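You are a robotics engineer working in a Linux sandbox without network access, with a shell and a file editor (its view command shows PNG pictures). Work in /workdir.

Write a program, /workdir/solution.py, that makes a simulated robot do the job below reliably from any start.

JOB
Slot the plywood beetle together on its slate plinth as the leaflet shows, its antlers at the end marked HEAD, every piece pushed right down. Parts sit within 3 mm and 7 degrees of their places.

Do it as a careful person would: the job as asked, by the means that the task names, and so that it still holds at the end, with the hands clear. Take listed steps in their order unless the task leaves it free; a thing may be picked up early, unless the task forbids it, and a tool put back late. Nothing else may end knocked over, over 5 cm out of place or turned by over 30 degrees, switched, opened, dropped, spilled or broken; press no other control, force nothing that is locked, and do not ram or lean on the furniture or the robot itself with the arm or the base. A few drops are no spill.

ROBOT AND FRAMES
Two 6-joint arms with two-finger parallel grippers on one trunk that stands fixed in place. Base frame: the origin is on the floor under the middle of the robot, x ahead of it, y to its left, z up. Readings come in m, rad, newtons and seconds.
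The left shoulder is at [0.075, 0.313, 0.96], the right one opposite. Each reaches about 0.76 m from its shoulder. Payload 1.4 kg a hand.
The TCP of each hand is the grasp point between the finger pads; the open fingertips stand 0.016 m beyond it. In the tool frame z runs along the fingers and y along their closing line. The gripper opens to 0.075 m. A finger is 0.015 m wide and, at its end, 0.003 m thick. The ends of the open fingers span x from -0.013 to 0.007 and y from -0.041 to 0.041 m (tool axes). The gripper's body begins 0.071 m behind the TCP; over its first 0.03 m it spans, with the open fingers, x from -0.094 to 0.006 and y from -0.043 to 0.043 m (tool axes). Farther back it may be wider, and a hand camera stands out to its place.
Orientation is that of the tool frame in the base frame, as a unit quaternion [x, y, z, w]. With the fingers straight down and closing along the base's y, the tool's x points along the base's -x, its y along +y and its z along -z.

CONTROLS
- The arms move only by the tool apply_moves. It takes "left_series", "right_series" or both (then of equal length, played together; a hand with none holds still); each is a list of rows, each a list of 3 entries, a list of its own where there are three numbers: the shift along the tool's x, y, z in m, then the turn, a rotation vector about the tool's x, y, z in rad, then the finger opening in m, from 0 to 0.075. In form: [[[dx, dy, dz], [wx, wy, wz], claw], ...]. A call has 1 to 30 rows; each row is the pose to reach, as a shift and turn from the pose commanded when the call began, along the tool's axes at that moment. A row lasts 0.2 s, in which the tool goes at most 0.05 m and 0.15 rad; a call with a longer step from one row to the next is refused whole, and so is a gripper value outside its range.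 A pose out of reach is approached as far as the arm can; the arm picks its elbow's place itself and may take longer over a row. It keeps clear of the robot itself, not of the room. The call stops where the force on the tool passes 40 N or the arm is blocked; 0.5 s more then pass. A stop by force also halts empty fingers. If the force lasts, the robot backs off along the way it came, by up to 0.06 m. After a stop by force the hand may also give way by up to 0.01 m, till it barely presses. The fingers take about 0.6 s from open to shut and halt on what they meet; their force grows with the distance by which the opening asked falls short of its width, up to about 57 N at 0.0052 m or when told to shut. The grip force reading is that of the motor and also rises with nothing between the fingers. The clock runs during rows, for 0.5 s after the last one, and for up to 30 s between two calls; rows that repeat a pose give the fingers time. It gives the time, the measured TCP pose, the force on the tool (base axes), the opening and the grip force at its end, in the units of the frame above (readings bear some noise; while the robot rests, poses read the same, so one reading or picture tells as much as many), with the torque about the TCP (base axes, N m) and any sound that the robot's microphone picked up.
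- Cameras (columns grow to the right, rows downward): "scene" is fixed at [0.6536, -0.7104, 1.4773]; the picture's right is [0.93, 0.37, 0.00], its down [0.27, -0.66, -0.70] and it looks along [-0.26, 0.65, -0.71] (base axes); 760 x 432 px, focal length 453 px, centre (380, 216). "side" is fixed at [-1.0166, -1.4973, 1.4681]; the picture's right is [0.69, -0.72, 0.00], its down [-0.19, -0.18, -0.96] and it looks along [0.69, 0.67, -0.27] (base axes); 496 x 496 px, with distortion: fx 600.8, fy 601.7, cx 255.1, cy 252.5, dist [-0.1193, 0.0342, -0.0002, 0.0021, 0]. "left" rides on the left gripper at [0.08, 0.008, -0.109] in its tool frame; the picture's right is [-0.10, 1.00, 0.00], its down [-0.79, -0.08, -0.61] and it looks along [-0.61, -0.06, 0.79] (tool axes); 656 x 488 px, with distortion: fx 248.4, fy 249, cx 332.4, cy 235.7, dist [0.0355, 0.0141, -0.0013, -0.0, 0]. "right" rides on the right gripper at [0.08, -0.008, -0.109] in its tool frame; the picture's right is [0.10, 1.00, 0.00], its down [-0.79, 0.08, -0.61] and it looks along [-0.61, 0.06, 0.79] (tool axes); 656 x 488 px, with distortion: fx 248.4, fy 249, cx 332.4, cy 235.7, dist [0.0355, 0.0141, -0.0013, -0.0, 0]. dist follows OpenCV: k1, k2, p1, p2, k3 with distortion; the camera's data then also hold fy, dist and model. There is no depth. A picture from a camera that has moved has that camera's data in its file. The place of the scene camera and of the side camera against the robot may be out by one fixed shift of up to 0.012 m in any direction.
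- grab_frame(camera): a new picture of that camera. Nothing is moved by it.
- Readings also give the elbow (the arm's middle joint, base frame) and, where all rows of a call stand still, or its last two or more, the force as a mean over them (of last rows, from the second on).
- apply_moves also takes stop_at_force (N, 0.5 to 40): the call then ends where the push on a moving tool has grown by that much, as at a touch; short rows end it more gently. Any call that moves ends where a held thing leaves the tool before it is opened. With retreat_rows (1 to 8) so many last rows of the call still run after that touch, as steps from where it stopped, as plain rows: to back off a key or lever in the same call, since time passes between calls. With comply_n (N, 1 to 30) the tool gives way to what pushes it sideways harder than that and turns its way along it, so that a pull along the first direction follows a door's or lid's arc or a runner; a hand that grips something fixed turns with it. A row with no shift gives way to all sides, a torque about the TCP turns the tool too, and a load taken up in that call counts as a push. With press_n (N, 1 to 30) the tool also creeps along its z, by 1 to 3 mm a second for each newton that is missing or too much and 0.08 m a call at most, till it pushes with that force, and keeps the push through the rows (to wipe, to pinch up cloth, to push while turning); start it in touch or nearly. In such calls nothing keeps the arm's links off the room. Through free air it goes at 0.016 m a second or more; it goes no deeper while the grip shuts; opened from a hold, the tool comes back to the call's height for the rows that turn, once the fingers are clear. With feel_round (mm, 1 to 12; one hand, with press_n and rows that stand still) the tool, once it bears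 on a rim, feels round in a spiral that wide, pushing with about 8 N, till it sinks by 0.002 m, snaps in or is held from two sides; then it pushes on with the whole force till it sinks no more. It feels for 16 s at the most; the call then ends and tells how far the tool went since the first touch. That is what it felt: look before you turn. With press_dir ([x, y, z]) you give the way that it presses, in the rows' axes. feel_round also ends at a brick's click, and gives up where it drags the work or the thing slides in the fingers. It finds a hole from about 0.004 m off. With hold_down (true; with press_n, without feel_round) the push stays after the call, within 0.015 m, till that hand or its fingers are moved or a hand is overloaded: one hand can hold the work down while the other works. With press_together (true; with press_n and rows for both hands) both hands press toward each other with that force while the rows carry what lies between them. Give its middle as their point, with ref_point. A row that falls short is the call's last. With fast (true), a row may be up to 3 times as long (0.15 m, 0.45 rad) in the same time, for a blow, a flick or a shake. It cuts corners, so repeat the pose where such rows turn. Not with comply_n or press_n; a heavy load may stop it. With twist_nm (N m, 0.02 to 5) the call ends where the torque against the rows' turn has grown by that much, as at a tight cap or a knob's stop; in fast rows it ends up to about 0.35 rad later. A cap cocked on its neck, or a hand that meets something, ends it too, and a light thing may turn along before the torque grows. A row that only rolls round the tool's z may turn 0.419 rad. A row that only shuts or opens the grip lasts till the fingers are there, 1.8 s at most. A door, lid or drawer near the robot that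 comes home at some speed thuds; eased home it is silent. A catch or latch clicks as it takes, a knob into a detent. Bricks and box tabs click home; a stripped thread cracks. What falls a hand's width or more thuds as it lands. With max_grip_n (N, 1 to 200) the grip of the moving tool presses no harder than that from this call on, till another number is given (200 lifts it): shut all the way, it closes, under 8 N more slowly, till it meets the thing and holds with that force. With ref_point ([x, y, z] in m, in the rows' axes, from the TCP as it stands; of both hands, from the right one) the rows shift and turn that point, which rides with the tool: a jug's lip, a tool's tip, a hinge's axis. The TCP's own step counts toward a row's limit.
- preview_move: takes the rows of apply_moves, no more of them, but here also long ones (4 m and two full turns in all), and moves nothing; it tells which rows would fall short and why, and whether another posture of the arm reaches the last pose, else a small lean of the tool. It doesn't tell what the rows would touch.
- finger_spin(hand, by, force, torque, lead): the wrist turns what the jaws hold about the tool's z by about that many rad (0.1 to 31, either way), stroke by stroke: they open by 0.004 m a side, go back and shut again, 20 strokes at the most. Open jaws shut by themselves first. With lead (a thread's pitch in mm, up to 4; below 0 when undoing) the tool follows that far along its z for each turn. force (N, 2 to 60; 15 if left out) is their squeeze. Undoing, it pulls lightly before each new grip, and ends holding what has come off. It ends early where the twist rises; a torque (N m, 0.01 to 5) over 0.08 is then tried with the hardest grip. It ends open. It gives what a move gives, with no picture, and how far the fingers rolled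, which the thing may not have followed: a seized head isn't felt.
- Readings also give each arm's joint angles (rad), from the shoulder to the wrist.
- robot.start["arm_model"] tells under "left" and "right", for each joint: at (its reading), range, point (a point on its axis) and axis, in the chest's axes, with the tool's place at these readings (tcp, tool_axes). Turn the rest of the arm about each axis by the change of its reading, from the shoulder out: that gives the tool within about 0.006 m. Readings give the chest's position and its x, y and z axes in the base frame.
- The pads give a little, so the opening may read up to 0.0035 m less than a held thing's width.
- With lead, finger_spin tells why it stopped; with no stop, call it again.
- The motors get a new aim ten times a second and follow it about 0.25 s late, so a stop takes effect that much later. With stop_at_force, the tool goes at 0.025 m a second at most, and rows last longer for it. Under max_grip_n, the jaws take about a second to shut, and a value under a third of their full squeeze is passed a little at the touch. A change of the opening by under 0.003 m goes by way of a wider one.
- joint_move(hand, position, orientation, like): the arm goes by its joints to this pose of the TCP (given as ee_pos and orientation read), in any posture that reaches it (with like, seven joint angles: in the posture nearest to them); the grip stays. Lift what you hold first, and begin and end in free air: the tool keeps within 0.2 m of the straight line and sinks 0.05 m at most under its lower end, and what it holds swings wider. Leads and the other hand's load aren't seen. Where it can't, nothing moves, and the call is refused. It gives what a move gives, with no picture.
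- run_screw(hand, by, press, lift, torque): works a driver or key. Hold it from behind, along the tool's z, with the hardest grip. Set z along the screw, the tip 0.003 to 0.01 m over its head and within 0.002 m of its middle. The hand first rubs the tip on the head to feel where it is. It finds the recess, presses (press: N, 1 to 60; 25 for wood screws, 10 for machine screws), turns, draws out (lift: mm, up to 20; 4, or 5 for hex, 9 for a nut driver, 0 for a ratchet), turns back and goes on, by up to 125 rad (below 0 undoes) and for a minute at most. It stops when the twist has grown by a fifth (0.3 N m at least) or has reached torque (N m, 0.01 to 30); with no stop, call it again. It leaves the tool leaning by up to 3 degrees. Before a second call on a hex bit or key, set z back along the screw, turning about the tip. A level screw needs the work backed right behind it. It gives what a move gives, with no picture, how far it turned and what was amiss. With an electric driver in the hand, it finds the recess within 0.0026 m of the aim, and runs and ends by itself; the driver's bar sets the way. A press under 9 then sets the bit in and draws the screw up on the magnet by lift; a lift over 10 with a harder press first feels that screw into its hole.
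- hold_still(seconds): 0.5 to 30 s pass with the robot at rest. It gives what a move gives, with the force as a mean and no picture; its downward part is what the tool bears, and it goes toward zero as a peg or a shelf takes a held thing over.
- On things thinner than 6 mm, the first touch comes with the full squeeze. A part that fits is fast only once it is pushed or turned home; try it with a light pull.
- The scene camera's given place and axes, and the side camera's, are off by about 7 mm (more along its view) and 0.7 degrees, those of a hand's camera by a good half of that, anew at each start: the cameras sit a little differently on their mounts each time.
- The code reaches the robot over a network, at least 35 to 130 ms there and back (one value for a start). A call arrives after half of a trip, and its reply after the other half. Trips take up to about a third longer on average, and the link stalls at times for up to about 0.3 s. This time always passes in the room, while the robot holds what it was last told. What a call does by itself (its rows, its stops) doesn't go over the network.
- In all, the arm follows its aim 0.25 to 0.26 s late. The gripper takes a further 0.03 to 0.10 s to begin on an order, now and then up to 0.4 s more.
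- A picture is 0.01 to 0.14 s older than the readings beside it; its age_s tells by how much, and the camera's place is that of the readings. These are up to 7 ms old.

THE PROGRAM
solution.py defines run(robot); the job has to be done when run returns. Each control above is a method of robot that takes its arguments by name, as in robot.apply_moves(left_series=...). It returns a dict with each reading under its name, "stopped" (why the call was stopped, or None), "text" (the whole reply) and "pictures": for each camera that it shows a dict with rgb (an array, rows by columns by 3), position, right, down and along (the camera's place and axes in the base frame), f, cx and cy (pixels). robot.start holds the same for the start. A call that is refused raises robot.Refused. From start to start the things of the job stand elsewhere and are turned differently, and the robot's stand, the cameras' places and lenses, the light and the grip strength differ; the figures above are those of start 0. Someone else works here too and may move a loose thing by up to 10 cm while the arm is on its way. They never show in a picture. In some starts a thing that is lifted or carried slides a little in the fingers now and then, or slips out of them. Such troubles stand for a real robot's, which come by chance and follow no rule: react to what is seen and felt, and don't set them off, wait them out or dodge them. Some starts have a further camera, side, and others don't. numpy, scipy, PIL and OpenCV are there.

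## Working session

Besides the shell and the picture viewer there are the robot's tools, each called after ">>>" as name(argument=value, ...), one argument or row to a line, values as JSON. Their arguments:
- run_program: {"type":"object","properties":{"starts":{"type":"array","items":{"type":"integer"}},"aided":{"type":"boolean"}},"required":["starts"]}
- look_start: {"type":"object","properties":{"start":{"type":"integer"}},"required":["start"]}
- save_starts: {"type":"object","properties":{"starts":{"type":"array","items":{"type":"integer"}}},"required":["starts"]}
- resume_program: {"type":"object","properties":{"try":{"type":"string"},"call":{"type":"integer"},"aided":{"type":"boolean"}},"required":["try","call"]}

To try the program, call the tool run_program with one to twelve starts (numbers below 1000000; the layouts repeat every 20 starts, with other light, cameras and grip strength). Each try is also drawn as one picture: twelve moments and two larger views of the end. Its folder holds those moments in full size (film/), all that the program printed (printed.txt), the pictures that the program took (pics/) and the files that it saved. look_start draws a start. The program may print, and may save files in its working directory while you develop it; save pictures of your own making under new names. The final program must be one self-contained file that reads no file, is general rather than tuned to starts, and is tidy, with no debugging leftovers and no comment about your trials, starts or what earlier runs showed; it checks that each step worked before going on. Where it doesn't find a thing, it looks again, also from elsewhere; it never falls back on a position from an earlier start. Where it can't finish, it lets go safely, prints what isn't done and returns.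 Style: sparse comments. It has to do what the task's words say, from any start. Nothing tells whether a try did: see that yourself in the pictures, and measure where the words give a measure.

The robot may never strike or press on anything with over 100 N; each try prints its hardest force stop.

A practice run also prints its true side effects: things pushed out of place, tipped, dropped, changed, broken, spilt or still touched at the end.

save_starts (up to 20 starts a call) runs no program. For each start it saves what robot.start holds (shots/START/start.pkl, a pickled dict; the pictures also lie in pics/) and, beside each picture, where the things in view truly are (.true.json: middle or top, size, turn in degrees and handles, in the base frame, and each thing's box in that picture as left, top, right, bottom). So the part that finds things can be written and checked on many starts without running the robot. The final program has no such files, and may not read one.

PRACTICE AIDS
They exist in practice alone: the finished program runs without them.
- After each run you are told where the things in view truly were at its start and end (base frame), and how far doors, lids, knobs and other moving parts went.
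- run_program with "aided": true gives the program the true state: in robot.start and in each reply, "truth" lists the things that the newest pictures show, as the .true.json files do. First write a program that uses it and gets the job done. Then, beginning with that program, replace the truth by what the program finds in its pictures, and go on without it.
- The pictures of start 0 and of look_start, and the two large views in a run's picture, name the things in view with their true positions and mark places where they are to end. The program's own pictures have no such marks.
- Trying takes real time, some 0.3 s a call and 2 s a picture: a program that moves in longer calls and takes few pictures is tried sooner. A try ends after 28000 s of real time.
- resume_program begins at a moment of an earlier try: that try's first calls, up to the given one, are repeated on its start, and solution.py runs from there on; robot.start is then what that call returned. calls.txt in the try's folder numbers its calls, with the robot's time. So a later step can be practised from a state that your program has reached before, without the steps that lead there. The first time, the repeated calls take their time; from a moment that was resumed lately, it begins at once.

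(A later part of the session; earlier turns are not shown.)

```bash
cd /workdir; dev/lg 024_start219 150 | awk '/##### 11/{p=1} /##### 12/{p=0} p' | grep -v -E 'LOOK.*enter' | head -70; dev/lg 024_start200 150 | awk '/##### 11/{p=1} /##### 12/{p=0} p' | grep -v -E 'LOOK.*enter' | head -50
```

```text
1143 ##### 11 call 393 cpu 61
1143 ===== antlers left True cost 8.7 lean 0 tilt 23 [22.5 -6.7 57.2] EDGE 30
1150 LOOK 82 l grasp 0.57/603
1151 grasp miss [-0.7 -0.8 -5.4] [-1.5  0.3 -0.8  0.   0.  -1.3]
1153 grasp miss [0.4 0.9 0.6] [-2.2 -0.2 -5.1  0.   0.  -1.3]
1155 in [0.3 0.  0.4] [ 8.9  3.9 -0.5]
1158 width 0.0144
1165 watch 3.3 [ 0.4 -1.1  1.2  0.8  0.1  0.5]
1171 LOOK 83 r observe 0.64/1080 held 0.58/70 [  0.4   0.9  -0.1   3.6 -11.1  -9.8] true [ 7.7 -4.7 -2.2]
1175 LOOK 84 l observe 0.59/976 held 0.57/199 [  0.3  -0.   -0.6   4.9 -11.1  -9.4] true [ 8.  -4.7 -1.8]
1178 peck [ 0.7  0.9 22.1 -6.5  2.4 -0.9] [ 0.6 -0.8  2.5] [-2.   0.1 -4.8  0.   0.  -1.3]
1181 seen [ 0.9  0.6 21.9 -6.6  1.9 -1.1]
1185 peck [ 0.5  0.4 20.8 -1.7  2.8  4.6] [ 1.1 -0.6  1.9] [-1.6 -0.  -4.8  0.   0.  -1.9]
1191 seen [ 0.   0.2 20.4 -3.5  3.3  3.9]
1195 peck [-0.6  0.7 20.6 -5.2  0.7 -0.9] [-5.9  1.6  2.3] [-1.5  0.  -4.8  0.   0.   0.1]
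1197 seen [-0.1  0.4 20.7 -5.8 -0.3 -1.4]
1201 peck [-0.4  0.6 20.   0.3  3.4  0.7] [ 2.1 -0.7  2. ] [-1.4  0.1 -4.8  0.   0.  -0.6]
1205 seen [-1.   0.8 19.7 -2.4  5.   0.4]
1209 peck [-0.5 -1.  20.  -5.2  3.   2. ] [-2.4  1.   2.9] [-1.4  1.1 -4.8  0.   0.  -0.4]
1215 seen [-0.4 -1.  20.1 -4.3  3.8  3.8]
1218 peck [ 0.9  0.3 22.2 -2.   4.7  2.3] [-0.1 -0.9  1.8] [-1.9  1.  -4.8  0.   0.   1.5]
1221 seen [ 0.8  0.4 21.9 -3.8  4.9  1.9]
1224 peck [ 0.1 -0.1 20.3 -3.5  5.4  0.1] [ 0.3 -0.7  1.8] [-1.6  0.9 -4.8  0.   0.   2.4]
1227 seen [-0.4  0.1 20.1 -3.1  6.6  1.4]
1232 peck [ 0.1  0.1 20.8 -1.2  0.3  0.9] [ 1.3 -0.2  2.5] [-1.6  1.  -4.8  0.   0.   3.2]
1238 seen [-0.2  0.1 20.6 -2.   1.4 -0.5]
1242 peck [ 0.5  0.2 22.1 -4.1  2.5 -3. ] [ 0.3 -0.7  2.6] [-1.7  1.1 -4.8  0.   0.   2.9]
1245 seen [ 0.7  0.4 22.  -4.2  0.8 -1.5]
1250 peck [-0.8  0.1 20.5 -2.   3.3 -2.1] [1.4 0.2 0.1] [-1.4  0.9 -4.8  0.   0.   2.1]
1253 seen [-0.6 -0.4 20.1 -2.5  3.9 -2.3]
1258 peck [ 0.9  0.  21.5 -3.1  3.7 -0.7] [ 0.5 -0.9  2.2] [-1.7  1.1 -4.8  0.   0.   1. ]
1264 seen [ 0.1  0.4 21.4 -2.5  4.8  1. ]
1269 peck [ 0.5  0.3 22.1 -5.6 -0.1 -3.9] [-0.9 -1.1  2. ] [-1.5  1.1 -4.8  0.   0.   1.5]
1273 seen [ 1.  -0.  22.  -6.   1.3 -2.4]
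1277 peck [ 0.1 -0.  22.   0.2  3.8 -3.1] [ 0.3 -0.2  2.2] [-1.3  0.8 -4.8  0.   0.   0.3]
1281 seen [-0.1 -0.  21.9 -1.2  3.1 -0.9]
1285 peck [ 0.2  0.1 21.7 -2.8  0.6 -0.8] [-0.3 -0.1  1. ] [-1.4  0.8 -4.8  0.   0.  -0.1]
1291 seen [ 0.1  0.  21.4 -1.7  0.2 -1.2]
1308 watch 4.5 [ 1.1 -0.9  1.2  0.2 -0.3  0.9]
1324 LOOK 104 r observe 0.61/1325 held 0.60/84 [  0.6  -1.2  -0.4   3.1 -15.4  -6.6] true [11.6 -2.7 -2.4]
1327 LOOK 105 l observe 0.59/1618 held 0.63/172 [  0.7  -0.4  -0.7   1.2 -16.2  -6.3] large rib 0.31/47 true [11.  -2.9 -1.8]
1330 grasp miss [-0.9 -0.   3.8] [-1.4  0.8 -4.8  0.   0.  -0.7]
1333 grasp miss [ 0.5 -0.4  0.9] [-2.   1.  -1.8  0.   0.  -0.7]
1336 set down [-0.6  1.3 -0.1 -1.   2.1 -3.8] [0.9 0.  2.7]
1344 LOOK 106 r set_down 0.62/1305
1344 ===== antlers left True cost 2.8 lean 0 tilt -36 [31.6  0.  40.1] 
1358 LOOK 107 l grasp 0.57/844
1362 grasp miss [ 1.5 -1.3  2.1] [-1.9  0.8 -1.4  0.   0.  -0.7]
1366 width 0.0055
1384 watch 3.2 [ 0.5 -1.2  1.5  0.3  0.1  0.7]
1397 LOOK 108 r observe 0.57/534 held 0.64/92 [-0.5  0.  -0.2 -0.9 12.8 -0.3] true [ 8.2 -6.  -1.7]
1401 LOOK 109 l observe 0.52/1448 held 0.53/42 [-0.9 -0.  -0.1 -0.8  9.9 -1.3] plinth 0.29/70 true [ 8.4 -5.7 -2. ]
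1406 peck [ 0.9  0.1 17.5  1.2 -2.  -1.8] [-0.6 -0.7  2.3] [-0.6 -0.2  0.3  0.   0.  -0.7]
1409 down [ 0.3 -0.4  9.2 -1.3  0.6 -0.9] [0.7 0.4 1. ]
1413 down [ 0.9 -0.2  5.   1.2  0.4 -1.5] [ 0.9 -0.5  1.7]
1418 pressed [ 1.6  6.8 -3.3 27.8 -6.5 -2.9] [-0.7  1.6  6.9]
1426 LOOK 110 r settled 0.58/462 held 0.67/74 [-0.9 -0.   0.  -1.4 15.8 -1.4] true [ 8.4 -5.5 -2. ]
1426 seen [-0.4  1.1  0.2  4.7 12.1 -0.8]
1433 LOOK 111 r stays 0.58/500
1433 seated? antlers [-0.1  0.5 -0.1 -9.4  1.4  1.3] 0.64 112
1067 ##### 11 call 391 cpu 62
1067 ===== antlers left True cost 8.7 lean 0 tilt 22 [22.6 -7.1 56.9] EDGE 33
1074 LOOK 81 l grasp 0.61/861
1076 grasp miss [-0.4 -0.  -6.6] [-0.5 -0.4  1.3  0.   0.  -0.3]
1078 grasp miss [-0.7  0.6 -0.8] [-0.8 -0.3 -4.   0.   0.  -0.3]
1080 in [-1.6 -1.2 -2.1] [-0.2  0.9  0.2]
1083 width 0.0144
1090 watch 4.5 [ 0.4 -1.4  1.7  0.3 -0.1 -0.2]
1098 LOOK 82 r observe 0.62/708 held 0.61/66 [ 0.1  0.4 -0.  10.4 -1.4 -8.9] true [  1.7 -16.4  -2. ]
1101 LOOK 83 l observe 0.62/1026 held 0.55/188 [ 0.   0.5 -0.3  1.3 -4.3 -6.2] true [  1.4 -15.7  -1.5]
1106 peck [-0.9  2.6 21.3  0.5  1.1  5.7] [-0.1 -0.1  2.1] [-1.3  0.3 -4.6  0.   0.  -0.3]
1109 seen [-0.7  2.6 20.7  2.3 -1.6  2.8]
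1114 peck [-1.4  0.4 22.1 -2.1  1.2  3.5] [ 0.4 -0.2  1.7] [-0.2  2.1 -4.6  0.   0.   1. ]
1120 seen [-0.9  0.2 21.8 -1.6  1.3  3.7]
1124 peck [-0.6 -0.9 20.  -5.1  3.3 -1.1] [-0.1  0.1  1.8] [-0.4  2.4 -4.6  0.   0.   2.9]
1127 seen [-0.9 -1.  19.9 -4.   3.4 -1.2]
1132 peck [ 0.5  0.2 21.3 -2.5  3.5 -1.1] [ 1.6 -0.9  2.2] [-1.6  2.4 -4.6  0.   0.   2.2]
1135 seen [ 0.3  0.7 21.  -3.1  2.4 -1.8]
1140 peck [ 0.4 -0.7 20.5 -5.1  4.6 -1.5] [ 0.2 -0.2  2.4] [-1.4  2.5 -4.6  0.   0.   1.4]
1145 seen [ 0.1 -1.  20.2 -5.1  4.5 -0.7]
1150 peck [ 1.3 -0.4 20.9 -5.6  2.9 -1.1] [ 0.5 -1.5  2. ] [-1.6  2.2 -4.6  0.   0.   1. ]
1152 seen [ 1.3 -0.  20.9 -4.3  2.9 -1.5]
1158 peck [-0.2 -0.6 18.4 -3.   2.3  1.3] [ 1.7 -1.2  2.7] [-1.   1.4 -4.6  0.   0.   0.3]
1161 seen [-0.2 -0.7 18.3 -2.1  2.9  1.4]
1163 down [-0.4 -0.3 14.1 -1.6 -0.9 -0.2] [ 0.6 -0.7  1.4]
1164 down [ 0.4  0.9 11.   0.7 -2.4 -1.6] [ 0.8 -0.9  2.4]
1166 down [ 0.9 -0.2  8.   0.5 -2.  -1.9] [ 0.4 -0.9  2.1]
1169 pressed [  0.7  -7.9  -3.2 -26.3   3.5  -9. ] [ 7.7 -1.1  9.1]
1175 LOOK 93 r settled 0.62/571 held 0.62/41 [ 0.2  0.5  0.4  5.7 -8.1 -7.5] true [  1.5 -15.2  -2.9]
1175 seen [  0.6  -2.2   0.5 -10.   -0.3  -3. ]
1181 LOOK 94 r stays 0.62/671
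1181 seated? antlers [-0.2 -0.7  0.   1.1 -0.3 -3.7] 0.63 92
```

```bash
cd /workdir; dev/lg 024_start216 150 | awk '/##### 5/{p=1} /##### 6/{p=0} p' | grep -v -E 'LOOK.*enter' | head -50; dev/lg 024_start219 150 | awk '/##### 3/{p=1} /##### 4/{p=0} p' | grep -v -E 'LOOK.*enter' | head -60
```

```text
 530 ##### 5 call 180 cpu 36
 530 ===== large rib left True cost 0.9 lean 0 tilt 18 [-20.2   0.   42.8] 
 535 LOOK 36 l grasp 0.54/1308
 537 grasp miss [ 0.3 -0.5  1.2] [-0.5  1.7 -0.3  0.   0.   0. ]
 540 width 0.0053
 550 watch 3.8 [ 0.4 -2.   2.2  1.1 -0.   1.6]
 558 LOOK 37 r observe 0.60/1084 held 0.67/82 [-0.3  0.  -0.7  1.2  1.5 -0.5] true [ 2.8 -7.  -2.3]
 561 LOOK 38 l observe 0.64/1682 held 0.63/76 [ 0.1 -0.  -0.4 -0.8 -1.1 -1. ] true [ 3.1 -7.1 -2.6]
 565 peck [-0.1 -1.2 29.  -6.4  5.2 -1.5] [ 5.4 -6.1  1.2] [-0.2  1.4  0.7  0.   0.   0. ]
 569 down [ 1.6 -0.4 28.1  2.1 -6.8 -2.9] [ 6.7 -6.  10.9]
 572 pressed [ 0.2 -3.  25.4  2.4 -1.3 -1.9] [ 3.7 -2.9 15.3]
 578 LOOK 39 r settled 0.59/1020 held 0.69/59 [ 0.  -0.  -0.3 -0.6 -2.7 -1.2] true [ 3.7 -6.9 -2.3]
 578 seen [  0.5  -2.4  29.7   5.2 -13.7  -0.9]
 581 LOOK 40 l drive 0.64/1669 held 0.63/69 [ 0.1 -0.  -0.5 -1.2 -0.6 -1. ] true [ 3.8 -6.8 -2.1]
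 587 peck [  5.2  -1.4  40.3   8.7 -23.8   1.3] [ 2.9 -3.8 10.1] [-0.4  1.2  0.7  0.   0.   0. ]
 594 seen [  7.   -2.8  41.8  18.1 -40.2  -1.4]
 599 peck [ -0.6   5.4  30.1  17.3 -23.1  -1.7] [ 2.1 -2.6  5.9] [ 2.7 -4.2  0.7  0.   0.  -0.7]
 603 seen [ -0.2   6.3  30.   16.8 -15.3  -1.9]
 609 peck [ -0.3  -2.7  30.1   7.8 -19.4  -4.8] [ 5.7 -8.1  7.3] [ 6.1 -0.4  0.7  0.   0.  -1.7]
 613 seen [  0.1  -2.6  29.8   7.1 -16.7  -4.1]
 618 wiggled [ -1.8  -0.2  29.8   7.  -13.6   0.1] [ 4.4 -5.3  6.2]
 624 wiggled [-7.1 -3.9 11.8 -7.2 21.1 -0.1] [-1.   2.5  0.5]
 630 down [-3.6 -1.3 11.3  1.6  4.3  8. ] [ 0.1 -0.3  7. ]
 633 pressed [-5.5 -1.5  8.7  1.3  5.4  8.2] [ 2.5 -2.3 14.9]
 637 pressed [-5.6 -1.6  8.4  2.3  3.7 10.4] [ 1.9 -0.5 15.5]
 643 LOOK 45 r settled 0.56/1048 held 0.63/75 [ 0.7 -0.1 -1.4 -1.2  5.3 -1.2] true [ 1.3 -6.5 -2.2]
 643 seen [-5.   1.9 10.5  9.3 -0.3 13. ]
 647 pressed [-4.7 -0.2  7.  10.   1.1 11.2] [ 3.3 -1.8 14.1]
 654 LOOK 46 r settled 0.57/1065 held 0.63/73 [ 0.9 -0.1 -1.9 -1.   3.3 -1.1] true [ 1.4 -6.5 -2.1]
 654 seen [-4.8  1.9 10.4 12.8 -5.  13. ]
 661 peck [  2.   -0.8  26.5   9.6 -28.8   8. ] [ 2.7 -3.3 10.4] [ 1.2 -1.1  0.7  0.   0.  -3.8]
 670 seen [  1.2  -1.9  29.3  10.  -35.7   7.2]
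 676 peck [-2.2  0.4 12.   1.1 -4.9  0.8] [ 6.4 -6.7  8.8] [ 1.  -2.9  0.7  0.   0.  -0.2]
 681 seen [-2.3  0.3 11.3  2.8 -7.2  1.9]
 687 wiggled [-2.3 -0.9 10.6 -3.7 -9.4 -4. ] [ 4.2 -2.7  3.1]
 694 wiggled [-2.3 -1.4 -0.4 -4.6  1.2 -5.8] [ 4.4 -3.4  2.1]
 700 pressed [-4.  -2.2 -2.9 -8.2  7.4 -7.4] [ 4.3 -4.9 11.9]
 706 LOOK 50 r settled 0.58/1047 held 0.64/64 [ 1.4 -0.1 -1.8 -0.9  8.1 -1.3] true [ 1.3 -6.4 -0.8]
 706 seen [-0.5  1.3 -1.2 -3.9  8.8 -1.9]
 712 LOOK 51 r stays 0.58/1139
 712 seated? large rib [  0.1   0.2  -0.1  10.1  -4.9 -12.7] 0.60 92
 467 ##### 3 call 143 cpu 32
 471 ===== spine right False cost 19.5 lean 0 tilt 0 [14.  -6.3 63.5] EDGE 27
 480 LOOK 28 r grasp 0.56/857
 482 grasp miss [ 1.1  1.3 -0. ] [ 0.4 -5.8 -3.2  0.   0.  -9.7]
 484 grasp miss [-0.7 -0.6 -1.1] [ 1.3 -4.8 -3.2  0.   0.  -9.7]
 486 in [1.  1.7 5.2] [-0.2 -0.2  2.3]
 488 grasp miss [1.2 0.4 1.8] [ 0.7 -5.2 -4.   0.   0.  -9.7]
 489 in [-1.2 -1.3 -2.5] [3.5 0.4 1.2]
 491 width 0.0207
 499 watch 4.6 [-0.7 -1.7  2.3  0.1 -0.4  0.2]
 509 LOOK 29 l observe 0.60/594 held 0.57/171 [ -0.2  -1.4   0.2 -12.1   9.5   0.5] true [ 7.  -5.8 -2.2]
 512 LOOK 30 r observe 0.60/1103 held 0.67/560 [-0.2 -0.7  0.1 -4.3  2.6  3.9] plinth 0.30/86 true [ 6.6 -5.5 -2.1]
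 514 grasp miss [-1.7 -1.3 -2.2] [ 1.7 -4.9 -2.6  0.   0.  -9.7]
 517 grasp miss [-1.  -0.6 -3.2] [-0.1 -5.  -4.4  0.   0.  -9.7]
 520 grasp miss [0.4 0.2 1.2] [-1.  -5.  -6.9  0.   0.  -9.7]
 522 set down [-0.5 -0.1  0.3  3.7 -7.8  1.4] [-1.3 -0.5  2.3]
 532 LOOK 31 l set_down 0.59/711
 532 ===== spine right True cost 1.2 lean 0 tilt -24 [20.3  0.  55.5] 
 538 LOOK 32 r grasp 0.60/2046
 541 grasp miss [ 0.4 -0.4  1.3] [-0.6 -5.  -6.   0.   0.  -9.7]
 543 width 0.0051
 554 watch 3.9 [ 0.  -1.5  1.9  0.7 -0.7  1.4]
 563 LOOK 33 l observe 0.57/833 held 0.53/131 [-0.3 -0.  -0.   0.2  5.5 -0.7] true [ 8.4 -4.1 -3.1]
 566 LOOK 34 r observe 0.59/2093 held 0.62/257 [-0.1  0.1  0.2  4.3  6.2 -0.7] true [ 8.5 -4.  -2.9]
 569 peck [-0.8  1.   9.7  9.  -6.3 -0.6] [4.6 3.  2.5] [-0.5 -5.4 -4.9  0.   0.  -9.7]
 572 down [-2.4  0.1  8.8  7.9  6.9 -2.3] [4.9 4.5 6.7]
 575 pressed [-1.7  3.4  5.3  9.8 -0.7 -5.6] [-9.  -7.6 14.2]
 577 pressed [-0.7  1.7  5.3 11.6 -2.8 -2.8] [-4.5 -3.2 14.2]
 582 LOOK 35 l settled 0.57/863 held 0.57/127 [-0.1  0.   0.9  4.7 12.6 -0.4] true [ 7.7 -2.2 -2.4]
 582 seen [-0.3  3.4  9.7 16.   2.  -8. ]
 586 pressed [ 0.1  2.1  6.2 13.9  2.  -3.9] [ 1.1  3.3 14.7]
 592 LOOK 36 l settled 0.57/873 held 0.57/141 [-0.3  0.   0.6  5.  16.6 -0.3] true [ 8.  -2.4 -2.9]
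 592 seen [-0.5  2.4  9.2 13.7 13.6 -5.1]
 597 peck [-3.6  1.1 18.9  9.8 11.9  1. ] [3.6 1.6 8.1] [-0.4 -5.7 -4.9  0.   0.  -9.7]
 603 seen [-5.   2.4 20.4  7.8  5.2 -2.6]
 608 peck [-4.8  3.3 20.7 11.7 27.4 -6.8] [5.3 4.6 9.8] [  2.3  -8.   -4.9   0.    0.  -11. ]
 614 seen [-4.1  4.  20.1 12.   6.5 -3.7]
 619 peck [-5.5  5.9 20.2 17.9 32.3 -0.1] [6.4 4.2 9.8] [  3.7  -8.   -4.9   0.    0.  -12.9]
 626 seen [-4.6  5.8 20.  16.8  2.6  2.8]
 631 peck [-3.1  5.5 17.1 23.  22.8 -8.2] [3.2 2.9 7. ] [  4.7  -8.   -4.9   0.    0.  -11.5]
 638 seen [ -1.1   5.4  17.6  24.   42.  -10.2]
 644 peck [ 5.2  0.6  1.1 11.7 -7.   1.8] [-1.5 -3.5  2. ] [  3.4  -8.   -4.9   0.    0.  -14. ]
 646 pressed [  4.3   3.7  -2.6  17.4 -12.2   0.2] [-4.3 -3.2 12. ]
 652 LOOK 45 l settled 0.59/881 held 0.55/148 [  1.5   0.2  -1.    7.7 -17.8  -0.8] true [ 7.7 -1.5 -1.2]
 652 seen [-0.3  2.1 -1.1 18.   0.8 -3.5]
 658 LOOK 46 l stays 0.59/990
 658 seated? spine [ 0.   0.  -0.3 11.6  2.6  1. ] 0.61 161
```

```bash
cd /workdir; wc -l src/*.py dev/*.py; cat src/a_base.py src/g_hand.py
```

```text
    69 src/a_base.py
    63 src/b_solid.py
   158 src/c_view.py
    79 src/d_chain.py
   136 src/e_kit.py
   153 src/f_belief.py
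   267 src/g_hand.py
   152 src/h_scene.py
   372 src/i_plan.py
   240 src/j_skill.py
   165 src/k_fitting.py
    67 src/m_job.py
    48 dev/ba.py
    20 dev/c1.py
    38 dev/c10.py
    23 dev/c11.py
    18 dev/c12.py
     8 dev/c2.py
    14 dev/c3.py
     4 dev/c4.py
    12 dev/c5.py
    18 dev/c6.py
    27 dev/c7.py
    38 dev/c8.py
    21 dev/c9.py
     7 dev/d1.py
    18 dev/d2.py
    14 dev/d3.py
    13 dev/driver.py
    20 dev/e1.py
     6 dev/e2.py
    10 dev/e3.py
     5 dev/e4.py
    16 dev/e5.py
     4 dev/ed.py
    46 dev/eng.py
    12 dev/geo.py
    31 dev/kin0.py
    71 dev/lib.py
    38 dev/mot0.py
    60 dev/mot1.py
    41 dev/mot2.py
     6 dev/ov.py
    15 dev/p1.py
    10 dev/q1.py
     8 dev/q2.py
    14 dev/q3.py
    63 dev/shapes.py
    24 dev/sv.py
    22 dev/t1.py
     7 dev/t2.py
    36 dev/t3.py
    15 dev/t4.py
    17 dev/t5.py
    50 dev/t6.py
    11 dev/t7.py
    11 dev/t8.py
    11 dev/t9.py
    58 dev/toy.py
     4 dev/toyx.py
    35 dev/vw.py
    25 dev/x1.py
  3064 total
from collections import defaultdict, namedtuple
from copy import copy
from functools import cache
from itertools import islice

import cv2
import numpy as np
from scipy.linalg import block_diag
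from scipy.spatial.transform import Rotation

DEG = np.pi / 180
MM = 1e-3
X, Y, Z = np.eye(3)


def turn(vector):
    return cv2.Rodrigues(np.asarray(vector, float))[0]


def rotvec(R):
    return Rotation.from_matrix(R).as_rotvec()


def frame(R=None, p=(0, 0, 0)):
    T = np.eye(4)
    if R is not None:
        T[:3, :3] = R
    T[:3, 3] = p
    return T


def inv(T):
    return frame(T[:3, :3].T, -T[:3, :3].T @ T[:3, 3])


def carry(T, points):
    return np.asarray(points) @ T[:3, :3].T + T[:3, 3]


def twist(v):
    return frame(turn(v[3:]), v[:3])


def untwist(T):
    return np.r_[T[:3, 3], rotvec(T[:3, :3])]


def shifted(T, d):
    return frame(T[:3, :3], T[:3, 3] + d)


def lifted(T, height):
    return frame(p=Z * height) @ T


def upright(T):
    return frame(turn(Z * np.arctan2(T[1, 0], T[0, 0])), T[:3, 3])


def adjoint(T):
    A = np.zeros((6, 6))
    A[:3, :3] = A[3:, 3:] = T[:3, :3]
    x, y, z = T[:3, 3]
    A[:3, 3:] = np.array([[0, -z, y], [z, 0, -x], [-y, x, 0]]) @ T[:3, :3]
    return A


def spread(mm, degrees):
    return np.r_[np.broadcast_to(mm, 3) * MM, np.broadcast_to(degrees, 3) * DEG]
DOWN = np.diag([-1.0, 1.0, -1.0])
WIDE = 0.075
DRIFT = spread(0.5, 0.15)
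FRICTION = np.array([4.5, 12.5, 9.5, 7.2, 7.5, 7.0]) * 1e-3
STIFFNESS = np.array([80, 80, 80, 10, 10, 10])
DRIFT_LIMIT = spread(8, 0.8)
RUN_IN = np.array([10, 15, 15, 15, 15, 15]) * 1e-3
STEP, TWIST = 0.04, 0.12
PALM = Solid().box((-96, 22), (-70, 70), (-170, -62), GRIPPER).done()
# Balls round the gripper and its camera, in the tool frame: middle and radius.
BALLS = np.array([(-5, 0, 0, 25), (-20, 0, -40, 45), (-40, -25, -95, 62), (-40, 25, -95, 62), (-40, 0, -160, 55),
                  (30, 0, -120, 40), (80, 0, -118, 35)]) * MM


def between(a, b, step, least=1):
    d = untwist(inv(a) @ b)
    n = max(int(max(np.linalg.norm(d[:3]), 0.2 * np.linalg.norm(d[3:])) / step + 0.9), least)
    return [a @ twist(d * k / n) for k in range(1, n + 1)]


class Stuck(Exception):
    """A step cannot go on."""


class Slipped(Exception):
    """A piece has left the fingers that held it."""


class Fixed:
    """A solid that is carried along by a frame."""

    def __init__(self, parent, solid):
        self.parent, self.solid, self.local = parent, solid, np.eye(4)

    @property
    def pose(self):
        return self.parent.pose @ self.local

    @property
    def motion(self):
        return self.parent.motion


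class Tool(Node):
    """The true tool frame: the reading, corrected for base tilt, joint offsets, sag and backlash."""

    def __init__(self, belief, chain, q):
        self.chain, self.q, self.lean = chain, q, np.zeros(6)
        self.errors = belief.grow(np.r_[15, 15, 15, 35, 25, 50, 1, 1.5, 6, 6, [0.7] * 6] * 1e-3,
                                  np.r_[[0] * 6, 1, 0, 10, 4, -3, [-0.8] * 5] * 1e-3)
        base = Node(belief, belief.room, frame(p=chain.root), spread(4, 1))
        super().__init__(belief, base, inv(base.local), DRIFT)

    def terms(self, q, lean):
        return np.hstack([np.eye(6), np.diag(self.chain.load(q))[:, 1:5], np.diag(lean)])

    def support(self):
        T, motion = super().support()
        B = self.terms(self.q, self.lean)
        frames = [T @ F for F in self.chain.frames(self.q + B @ self.belief.x[self.errors])]
        axes = np.array([F[:3, k] for F, k in zip(frames, self.chain.AXES)])
        motion[:, self.errors] += np.hstack([np.cross([F[:3, 3] for F in frames], axes), axes]).T @ B
        return frames[-1] @ self.chain.tool, motion

    def joints_for(self, poses, lean=np.zeros(6)):
        """The readings at which the tool truly has these poses."""
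        q = self.chain.solve(inv(self.parent.pose @ self.local) @ poses @ inv(twist(self.off)))
        shift = self.terms(np.reshape(q, (-1, 6))[-1], lean) @ self.belief.x[self.errors]
        return q - shift

    def pose_for(self, q):
        shift = self.terms(np.reshape(q, (-1, 6))[-1], np.zeros(6)) @ self.belief.x[self.errors]
        return self.parent.pose @ self.local @ self.chain.pose(q + shift) @ twist(self.off)


class Hand:
    def __init__(self, robot, belief, side):
        self.robot, self.belief, self.side = robot, belief, side
        self.outward = 1 if side == "left" else -1
        self.chain = Chain(robot.start, side)
        read = self.read_pose(robot.start)
        self.tool = Tool(belief, self.chain, self.chain.solve(read))
        self.camera = Node(belief, self.tool, inv(read) @ View(robot.start["pictures"][side]).told,
                           spread((2.5, 2.5, 5), 0.5))
        self.fingers = [Fixed(self.tool, finger_solid(s)) for s in (-1, 1)]
        self.masks = [Fixed(self.tool, finger_solid(s, 1.5)) for s in (-1, 1)]
        self.palm = Fixed(self.tool, PALM)
        self.command = self.aim = self.tool.q
        self.drift, self.synced, self.yielding = np.zeros(6), False, False
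        self.opening, self.piece, self.other = min(robot.start[side + "_width"], WIDE), None, None
        self.take(robot.start)

    @property
    def q(self):
        return self.tool.q

    @property
    def pose(self):
        return self.tool.pose

    def read_pose(self, reply):
        return frame(Rotation.from_quat(reply[self.side + "_orientation"]).as_matrix(), reply[self.side + "_ee_pos"])

    def take(self, reply):
        before = self.chain.pose(self.q)
        read = self.read_pose(reply)
        moved = np.linalg.norm(untwist(inv(before) @ read) * np.repeat([1, 0.2], 3))
        self.tool.q = self.chain.solve(read)
        self.tool.lean = np.tanh((self.command - self.q) / (0.5 * FRICTION))
        self.belief.fade(self.tool.at, np.exp(-moved / 0.15 - min(moved / 0.02, 0.1)), DRIFT)
        self.belief.refresh()
        self.width, self.force = reply[self.side + "_width"], np.array(reply[self.side + "_ft_force"])
        self.angles = list(reply[self.side + "_joint angles"])
        gap = max(self.width, self.piece.pinch.width if self.piece and self.opening < self.width else 0)
        for pair in (self.fingers, self.masks):
            for finger, s in zip(pair, (-1, 1)):
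                finger.local = frame(p=s * gap / 2 * Y)

    def call(self, control, **arguments):
        """Use a control of the robot. An arm at rest creeps, so both take the new readings."""
        reply = getattr(self.robot, control)(**arguments)
        for hand in (self, self.other):
            hand.take(reply)
        return reply

    def sync(self):
        """Rows count from the commanded pose, which no reading tells; a move to a named pose makes it known."""
        q, pose = self.q, self.chain.pose(self.q)
        try:
            reply = self.call("joint_move", hand=self.side, position=pose[:3, 3].tolist(), like=self.angles,
                              orientation=Rotation.from_matrix(pose[:3, :3]).as_quat().tolist())
        except self.robot.Refused:
            return
        self.command, self.synced = q, not reply["stopped"]

    def send(self, commands, opening=None, **options):
        """Play joint-space commands as rows; False if a call ended early."""
        if opening is not None:
            self.opening = float(np.clip(opening, 0, WIDE))
        commands = list(commands)
        while commands:
            origin, rows = self.chain.pose(self.command), []
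            while commands and len(rows) < 30:
                pose, last = self.chain.pose(commands[0]), self.chain.pose(self.command)
                step = untwist(inv(last) @ pose)
                excess = max(np.linalg.norm(step[:3]) / 0.047, np.linalg.norm(step[3:]) / 0.14)
                self.command = commands.pop(0) if excess < 1 else (self.command + commands[0]) / 2 \
                    if excess < 1.8 else self.command + (commands[0] - self.command) * 0.8 / excess
                row = untwist(inv(origin) @ self.chain.pose(self.command))
                rows.append([row[:3].tolist(), row[3:].tolist(), self.opening])
            reply = self.call("apply_moves", **{self.side + "_series": rows}, **options)
            cut = reply["stopped"] or "as far as the arm can" in reply["text"]
            if cut:
                self.command, self.aim, self.synced = self.q, self.q, False
            if self.piece and not self.opening and self.width < 0.002:
                raise Slipped(self)
            if "the other arm" in reply["text"] and not (self.other.piece or self.yielding):
                self.other.give_way()
                self.sync()
            if cut:
                return False
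        return True

    def give_way(self):
        """Draw back a little from the other arm."""
        steps = np.array([(0, 6, 2), (-4, 4, 3), (0, 3, 5), (3, 5, 3), (-5, 0, 3), (0, 0, 6)]) * (0.01, 0.01 * self.outward, 0.01)
        q = self.nearby([shifted(self.pose, step) for step in steps]).clip(*(self.chain.limits + (0.05, -0.05)).T)
        self.yielding = True
        self.swing(q[self.gap(q, self.other).argmax()], rest=1)
        self.yielding = False

    def follow(self, path, rest=0, onward=False, **options):
        """Run through joint readings, leading each joint by its friction."""
        last, commands = self.aim if onward else self.q, []
        lead = self.command - last
        for q in path:
            moving = np.abs(q - last) > 0.15 * FRICTION
            lead = np.where(moving, FRICTION * np.sign(q - last), lead.clip(-FRICTION, FRICTION))
            last = np.where(moving, q, last)
            commands.append(q + lead)
        self.aim = path[-1]
        return self.send(commands + commands[-1:] * rest, **options)

    def line(self, pose, step=STEP, **options):
        lean = np.tanh((self.tool.joints_for(pose) - self.q) / FRICTION)
        return self.follow(self.tool.joints_for(np.array(between(self.pose, pose, step)), lean), **options)

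    def aiming(self, poses, lean):
        """Joint readings for these poses, less the error with which the arm has lately arrived."""
        shift, spin_ = -self.drift.reshape(2, 3) @ turn(Z * self.q[0]).T
        return self.tool.joints_for(np.array([frame(turn(spin_) @ T[:3, :3], T[:3, 3] + shift) for T in poses]), lean)

    def approach(self, start, goal, end=None, **options):
        """Go from start to goal, and on to end, with every joint running steadily one way so that its lag repeats."""
        a, b = self.aiming([start, goal], 0 * self.q)
        sense = np.where(b - a < -0.001, -1, 1)
        extra = sense * (RUN_IN - np.abs(b - a)).clip(0)
        run, on = between(start, goal, 0.005, 4), between(goal, end, 0.003) if end is not None else []
        path = self.aiming([start, *run, *on], sense)
        path[:len(run) + 1] -= np.outer(np.linspace(len(run) / 4, 0, len(run) + 1).clip(0, 1), extra)
        back = self.tool.joints_for(np.array(between(self.pose, start, 0.01)))[:-1]
        return self.follow([*back, path[0], *path], rest=1, **options)

    def go_on(self, pose):
        """Continue an approach from where it was aimed."""
        end = self.aiming([pose], self.tool.lean)[0]
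        rows = len(between(self.chain.pose(self.aim), self.chain.pose(end), 0.004))
        return self.follow(np.linspace(self.aim, end, rows + 1)[1:], rest=1, onward=True)

    def learn(self, shift, spin_=(0, 0, 0)):
        """Take over part of the error with which the last approach ended."""
        gain = 0.8 if np.linalg.norm(shift) > 0.0012 else 0.4
        miss = np.array([gain * shift, 0.5 * np.array(spin_)]) @ turn(Z * self.q[0])
        self.drift = (self.drift + miss.ravel()).clip(-DRIFT_LIMIT, DRIFT_LIMIT)

    def wind(self, force, point):
        """How far the soft joints must be wound up to bear on a point with a force."""
        return self.chain.jacobian(self.q).T @ np.r_[force, np.cross(point - self.pose[:3, 3], force)] / STIFFNESS

    def nearby(self, poses):
        q = self.tool.joints_for(np.array([self.pose, *poses]))
        return self.q + q[1:] - q[0]

    def push(self, force, point, sink=0.0):
        wind = self.wind(force, point)
        command = self.nearby([lifted(self.pose, -sink)])[0] + wind + FRICTION * np.tanh(wind / FRICTION)
        return self.send([*np.linspace(self.command, command, 5)[1:], command])

    def wiggle(self, force, point, middle, swing):
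        """Bear on a point and twist to and fro about the upright through it."""
        angles = middle + swing * np.sin(np.arange(11) * np.pi / 5)
        poses = frame(p=point) @ spin(2, angles) @ frame(p=-point) @ lifted(self.pose, -0.002)
        return self.follow(self.nearby(poses) + self.wind(force, point), onward=True)

    def ease(self):
        self.aim = self.q
        return self.send(np.linspace(self.command, self.q, 3)[[1, 2, 2]])

    def balls(self, q):
        """Middles and radii of balls that cover the arm."""
        frames = self.chain.frames(q)
        joints = [T[..., None, :3, 3] for T in frames[1:5]]
        steps = np.linspace(0, 1, 5)[1:, None]
        tool = frames[-1] @ self.chain.tool
        gripper = BALLS[:, :3] @ np.swapaxes(tool[..., :3, :3], -1, -2) + tool[..., None, :3, 3]
        links = [a + steps * (b - a) for a, b in zip(joints[:2], joints[1:])] + [joints[3]]
        return np.concatenate(links + [gripper], -2), np.r_[[0.055] * 9, BALLS[:, 3]]

    def gap(self, q, other, other_q=None):
        """How far the arm at these joint angles stays from the other one."""
        (a, ra), (b, rb) = self.balls(q), other.balls(other.q if other_q is None else other_q)
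        return (np.linalg.norm(a[..., :, None, :] - b[..., None, :, :], axis=-1) - ra[:, None] - rb).min((-1, -2))

    def arc(self, a, b):
        poses = self.chain.pose(np.linspace(a, b, 9))
        steps = np.array([untwist(inv(u) @ v) for u, v in zip(poses, poses[1:])])
        n = 8 * max(np.linalg.norm(steps[:, :3], axis=1).max() / STEP, np.linalg.norm(steps[:, 3:], axis=1).max() / TWIST)
        return np.linspace(a, b, int(n) + 2)[1:]

    def swing(self, *stops, **options):
        if not self.synced:
            self.sync()
        stops = [self.q, *stops]
        return self.follow(np.vstack([self.arc(a, b) for a, b in zip(stops, stops[1:])]), **options)

    def grip(self, opening, rows=3, **options):
        return self.send([self.command] * rows, opening, **options)
```

```bash
cd /workdir; cat src/j_skill.py
```

```text
# How far a seated piece may stand off its seat within its play.
SLACK = {"leg arch": spread((0.5, 0.4, 0.4), (1.5, 0.3, 0.3)), "spine": spread((1, 0.5, 0.7), (0.7, 0.5, 0.3)),
         "name plate": spread((0.4, 0.4, 0.4), (2, 0.3, 0.4)), "wing case": spread((0.6, 0.5, 0.5), (1.5, 0.5, 0.8))}
RIB_SLACK = spread((0.3, 0.4, 0.4), (1.2, 0.7, 1.5))
RESTLESS = spread((0.5, 0.5, 0.3), (0.05, 0.05, 0.1))
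# Places of the left hand for looking over the bench: x, y, z, and its pitch and yaw in degrees.
SURVEY = [(0.38, 0.2, 1.04, 13, 0), (0.45, 0.24, 1.02, 22, 25), (0.42, 0.16, 1.0, 10, -60),
          (0.34, 0.1, 1.0, 10, -20), (0.4, 0.36, 1.0, 8, -30), (0.48, 0.1, 0.98, 15, -35)]


def note(*words):
    pass


def strays(piece):
    """How far and where a piece may have gone that is not seen at its place."""
    if piece.place == "held":
        steps = [(s, s, z, 0, 0, 0) for s, z in ((0, -1.6), (0, -3.2), (0, -5.2), (-4, -2), (4, -2), (0, 2))]
        return 3 * piece.pinch.slide, steps * piece.pinch.slide
    if piece.place == "seated":
        return spread((1, 1, 6), 2), [spread((0, 0, z), 0) for z in (0, 3, 6, 10, 15, 20)]
    across = (0, -6, 6) if piece.place == "loose" else (0,)
    return (spread((15, max(across), 0), (3, 0, max(across))),
            [spread((x, y, 0), 0) for x in (0, -7, 7, -15, 15, -25, 25) for y in across])


def missing(match, piece):
    return match.count(piece) > 25 and match.share(piece) < 0.2


class Skills:
    def __init__(self, robot):
        self.scene = Scene(robot)
        self.belief, self.hands = self.scene.belief, self.scene.hands

    def look(self, hand, *doubts):
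        view = self.scene.picture(hand)
        note("before look", self, hand, view)
        match = self.fit(hand, view, doubts)
        note("look", self, hand, view, match)
        return match

    def fit(self, hand, view, doubts=()):
        """Take a picture into the belief; the plinth, held pieces and those in doubt are sought wider if need be."""
        scene, things, plinth = self.scene, self.scene.things(), self.scene.plinth
        for slab in scene.slabs:
            slab.loosen(RESTLESS)
        match = scene.best_match(view, hand, things, [None])
        if match.share(*things) < 0.45:
            again = scene.best_match(view, hand, things, [self.belief.draw(1.5) for _ in range(4)])
            match = max(match, again, key=lambda m: m.score)
        if match.count(plinth) > 120 and match.share(plinth) < 0.25:
            steps = [untwist(inv(plinth.pose) @ pose) for _, pose in scene.outlines(view, hand, plinth)]
            steps = [step for step in steps if np.linalg.norm(step[:3]) < 0.13 and abs(step[5]) < 0.6]
            match = self.refit(hand, view, match, plinth, ANYWHERE, [np.zeros(6)] + steps, 30)
        for piece in [h.piece for h in self.hands if h.piece] + list(doubts):
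            if match.count(piece) > 25 and match.share(piece) < 0.4:
                match = self.refit(hand, view, match, piece, *strays(piece))
        if match.share(*things) > 0.35:
            self.belief.accept(match)
        return match

    def refit(self, hand, view, match, body, sd, steps, gain=4):
        """Try whether the picture fits clearly better with one body shifted."""
        kept, starts = self.belief.P.copy(), np.tile(match.x, (len(steps), 1))
        starts[:, body.at] += steps
        body.loosen(sd)
        again = self.scene.best_match(view, hand, self.scene.things(), starts, 5.0)
        self.belief.P = kept
        note("refit", body.name, "%.1f %.2f" % (again.score - match.score, again.share(body)), (again.x - match.x)[body.at] / MM)
        return again if again.score > match.score + gain and again.share(body) > 0.25 else match

    def survey(self):
        scene = self.scene
        for k, (x, y, z, pitch, yaw) in enumerate(SURVEY):
            if k >= 3 and all(slab.found for slab in scene.slabs):
                break
            for hand in self.hands:
                R = turn(Z * hand.outward * yaw * DEG) @ turn(-Y * pitch * DEG) @ DOWN
                q = hand.chain.solve(frame(R, (x, hand.outward * y, z)))
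                if hand.gap(hand.arc(hand.q, q), hand.other).min() < 0.05:
                    hand.other.swing(hand.other.chain.solve(frame(DOWN, (0.28, -0.45 * hand.outward, 0.99))))
                hand.swing(q, opening=WIDE, rest=1)
                view = scene.picture(hand)
                scene.fit_fingers(view, hand)
                seen = scene.search(view, hand)
                note("survey", k, hand.side, [slab.name for slab in seen])
        return all(slab.found for slab in scene.slabs)

    def load_points(self, hand):
        points = gripper_points(hand.piece.pinch.width if hand.piece else hand.opening)
        if hand.piece:
            points = np.vstack([points, carry(inv(hand.pose) @ hand.piece.pose, hand.piece.kind.rim)])
        return points

    def stops(self, hand, pose):
        """Joint angles that lead over everything on the bench to this pose, and the room they leave the other arm."""
        points, room = self.load_points(hand), Obstacles(self.scene)
        for margin in (0.02, 0.04, 0.07, 0.11):
            a, b = (raised(hand, p, points, room.top + margin) for p in (hand.pose, pose))
            if all(room.clearance(carry(T, points)) > 0.012 for T in hand.tool.pose_for(hand.arc(a, b))):
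                break
        stops = [a, b, hand.tool.joints_for(pose)]
        path = np.vstack([hand.arc(u, v) for u, v in zip([hand.q] + stops, stops)])
        return stops, hand.gap(path, hand.other).min()

    def travel(self, hand, pose, **options):
        """Go over everything to a pose, with the other hand out of the way."""
        for attempt in range(3):
            if attempt or self.stops(hand, pose)[1] < 0.04 + 0.04 * bool(hand.piece):
                self.park(hand.other)
            if hand.swing(*self.stops(hand, pose)[0], rest=1, **options):
                return
        raise Stuck(f"the {hand.side} arm is held up on its way")

    def park(self, hand):
        """Draw a hand back to its own side, after the other one if that is in its way."""
        poses = {h: frame(DOWN, (0.25, 0.48 * h.outward, 0.97)) for h in self.hands}
        own, others = (self.stops(h, poses[h])[1] for h in (hand, hand.other))
        for h in [hand.other] * int(own < min(others, 0.03)) + [hand, hand]:
            if np.linalg.norm(h.pose[:3, 3] - poses[h][:3, 3]) > 0.04:
                h.swing(*self.stops(h, poses[h])[0])

    def watch(self, hand, piece, drop=0.0):
        """Bring a free hand to where its camera sees the piece."""
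        room, body = Obstacles(self.scene, [piece]), gripper_points(WIDE)
        top = room.top if piece.place == "held" else Obstacles(self.scene).top
        busy = hand.other.nearby([lifted(hand.other.pose, z) for z in (0.015, -drop)])
        for q, cost in zip(*lookouts(hand, hand.other, room, piece.kind, piece.pose, drop)):
            points = carry(hand.tool.pose_for(q), body)
            if hand.gap(q, hand.other, busy).min() > 0.05 and points[:, 2].min() > top + 0.025 and room.clearance(points) > 0.025:
                if np.array_equal(q, hand.q):
                    return True
                stops, gap = self.stops(hand, hand.tool.pose_for(q))
                if gap > 0.035:
                    note("watch", "%.1f" % cost, q)
                    return hand.swing(*stops, rest=2, opening=WIDE)
        return False

    def grasp(self, route):
        """Close the fingers on a standing piece; False if it isn't there."""
        piece, hand, pinch = route.piece, route.hand, pinch_of(route.piece, route.grasp)
        grasp = lambda: piece.pose @ leaned(route.grasp, route.lean)
        away = way_out(hand, grasp(), piece.kind, piece.pose, pinch.wide, Obstacles(self.scene, [piece], 0))
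        above = 0.03 * Z if away is None else (away - grasp())[:3, 3]
        out = lambda part: shifted(grasp(), part * above)
        self.travel(hand, out(1), opening=pinch.wide)
        if missing(self.look(hand, piece), piece):
            return False
        for attempt in range(3):
            if pinch is FLAT:
                miss = self.land(hand, out(0.5 if attempt else 1), out(0))
            else:
                self.line_up(hand, out, 1 - 0.006 / np.linalg.norm(above))
                hand.go_on(out(0))
                miss = (hand.pose - grasp())[:3, 3]
                note("in", miss / MM, hand.force)
            if np.abs(miss).max() < (0.0025 if pinch is FLAT else 0.004):
                break
        hand.grip(0, 6)
        note("width", hand.width)
        if not -0.004 < hand.width - pinch.width < 0.005:
            hand.grip(pinch.wide)
            hand.line(out(1), 0.008)
            return False
        piece.off[3] += tipping(route.lean)
        self.belief.refresh()
        self.take_up(hand, piece, route.grasp)
        return True

    def land(self, hand, start, goal):
        hand.approach(start, goal)
        miss = (hand.pose - goal)[:3, 3]
        note("grasp miss", miss / MM, hand.drift / MM)
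        hand.learn(miss)
        return miss

    def line_up(self, hand, out, gate):
        """Stop just short of the narrow gaps that the fingers are to enter, until they stand right before them."""
        for attempt in range(5):
            miss = self.land(hand, out(gate + 0.4), out(gate))
            if np.abs(miss @ hand.pose[:3, 1]) < 0.001 and np.abs(miss).max() < 0.0035:
                break
            if attempt == 1:
                self.look(hand)

    def pick(self, route):
        if not self.grasp(route):
            return False
        route.hand.line(lifted(route.hand.pose, LIFT + 0.003), 0.006)
        return True

    def take_up(self, hand, piece, grasp):
        """From now on the piece rides with the hand, squarely between the pads."""
        held, pads = inv(hand.pose) @ piece.pose, frame(p=Z * TIP / 2)
        held = pads @ frame(turn(np.cross(held[:3, :3] @ grasp[:3, 1], Y))) @ inv(pads) @ held
        held[1, 3] -= (held @ grasp @ pads)[1, 3]
        piece.place, piece.pinch, hand.piece = "held", pinch_of(piece, grasp), piece
        piece.put(hand.tool, held, piece.pinch.fixed)

    def observe(self, hand, drop):
        """Look at a held piece from both hands; returns the hand that sees it best."""
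        hand.piece.loosen(hand.piece.pinch.slide)
        eye = hand.other if self.watch(hand.other, hand.piece, drop) else hand
        for viewer in dict.fromkeys([eye, hand]):
            self.look(viewer)
        return eye

    def let_go(self, hand, place, parent, local, sd):
        piece, room = hand.piece, Obstacles(self.scene, pad=0)
        hand.grip(piece.pinch.narrow, 3)
        piece.place, hand.piece = place, None
        piece.put(parent, local, sd)
        away = way_out(hand, hand.pose, piece.kind, piece.pose, hand.opening, room)
        hand.line(lifted(hand.pose, 0.03) if away is None else away, 0.008, rest=1)

    def set_down(self, hand, spot):
        """Stand the held piece on level ground."""
        piece, bench = hand.piece, self.scene.bench
        floor = lambda: ground(self.scene, spot[None, :3, 3])[0]
        goal = lambda z: lifted(spot, z + floor() - spot[2, 3]) @ inv(piece.pose) @ hand.pose
        self.travel(hand, goal(0.03))
        self.observe(hand, 0.03)
        for _ in range(3):
            if np.linalg.norm(self.land(hand, goal(0.028), goal(0.014))) < 0.002:
                break
        for depth in (0.003, 0.006, 0.009):
            hand.go_on(goal(-depth))
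            note("set down", untwist(inv(spot) @ piece.pose) / MM, hand.force)
            if piece.pose[2, 3] < floor() + 0.001:
                break
        hand.ease()
        place = lifted(upright(piece.pose), floor() - piece.pose[2, 3])
        self.let_go(hand, "loose", bench, inv(bench.pose) @ place, spread((1.5, 1.5, 0.3), (0.3, 0.2, 1.5)))
        self.look(hand.other, piece)

    def jostle(self):
        for piece in self.scene.seated():
            self.belief.fade(piece.at, 0.7, SLACK.get(piece.name, RIB_SLACK))
        self.belief.refresh()
```

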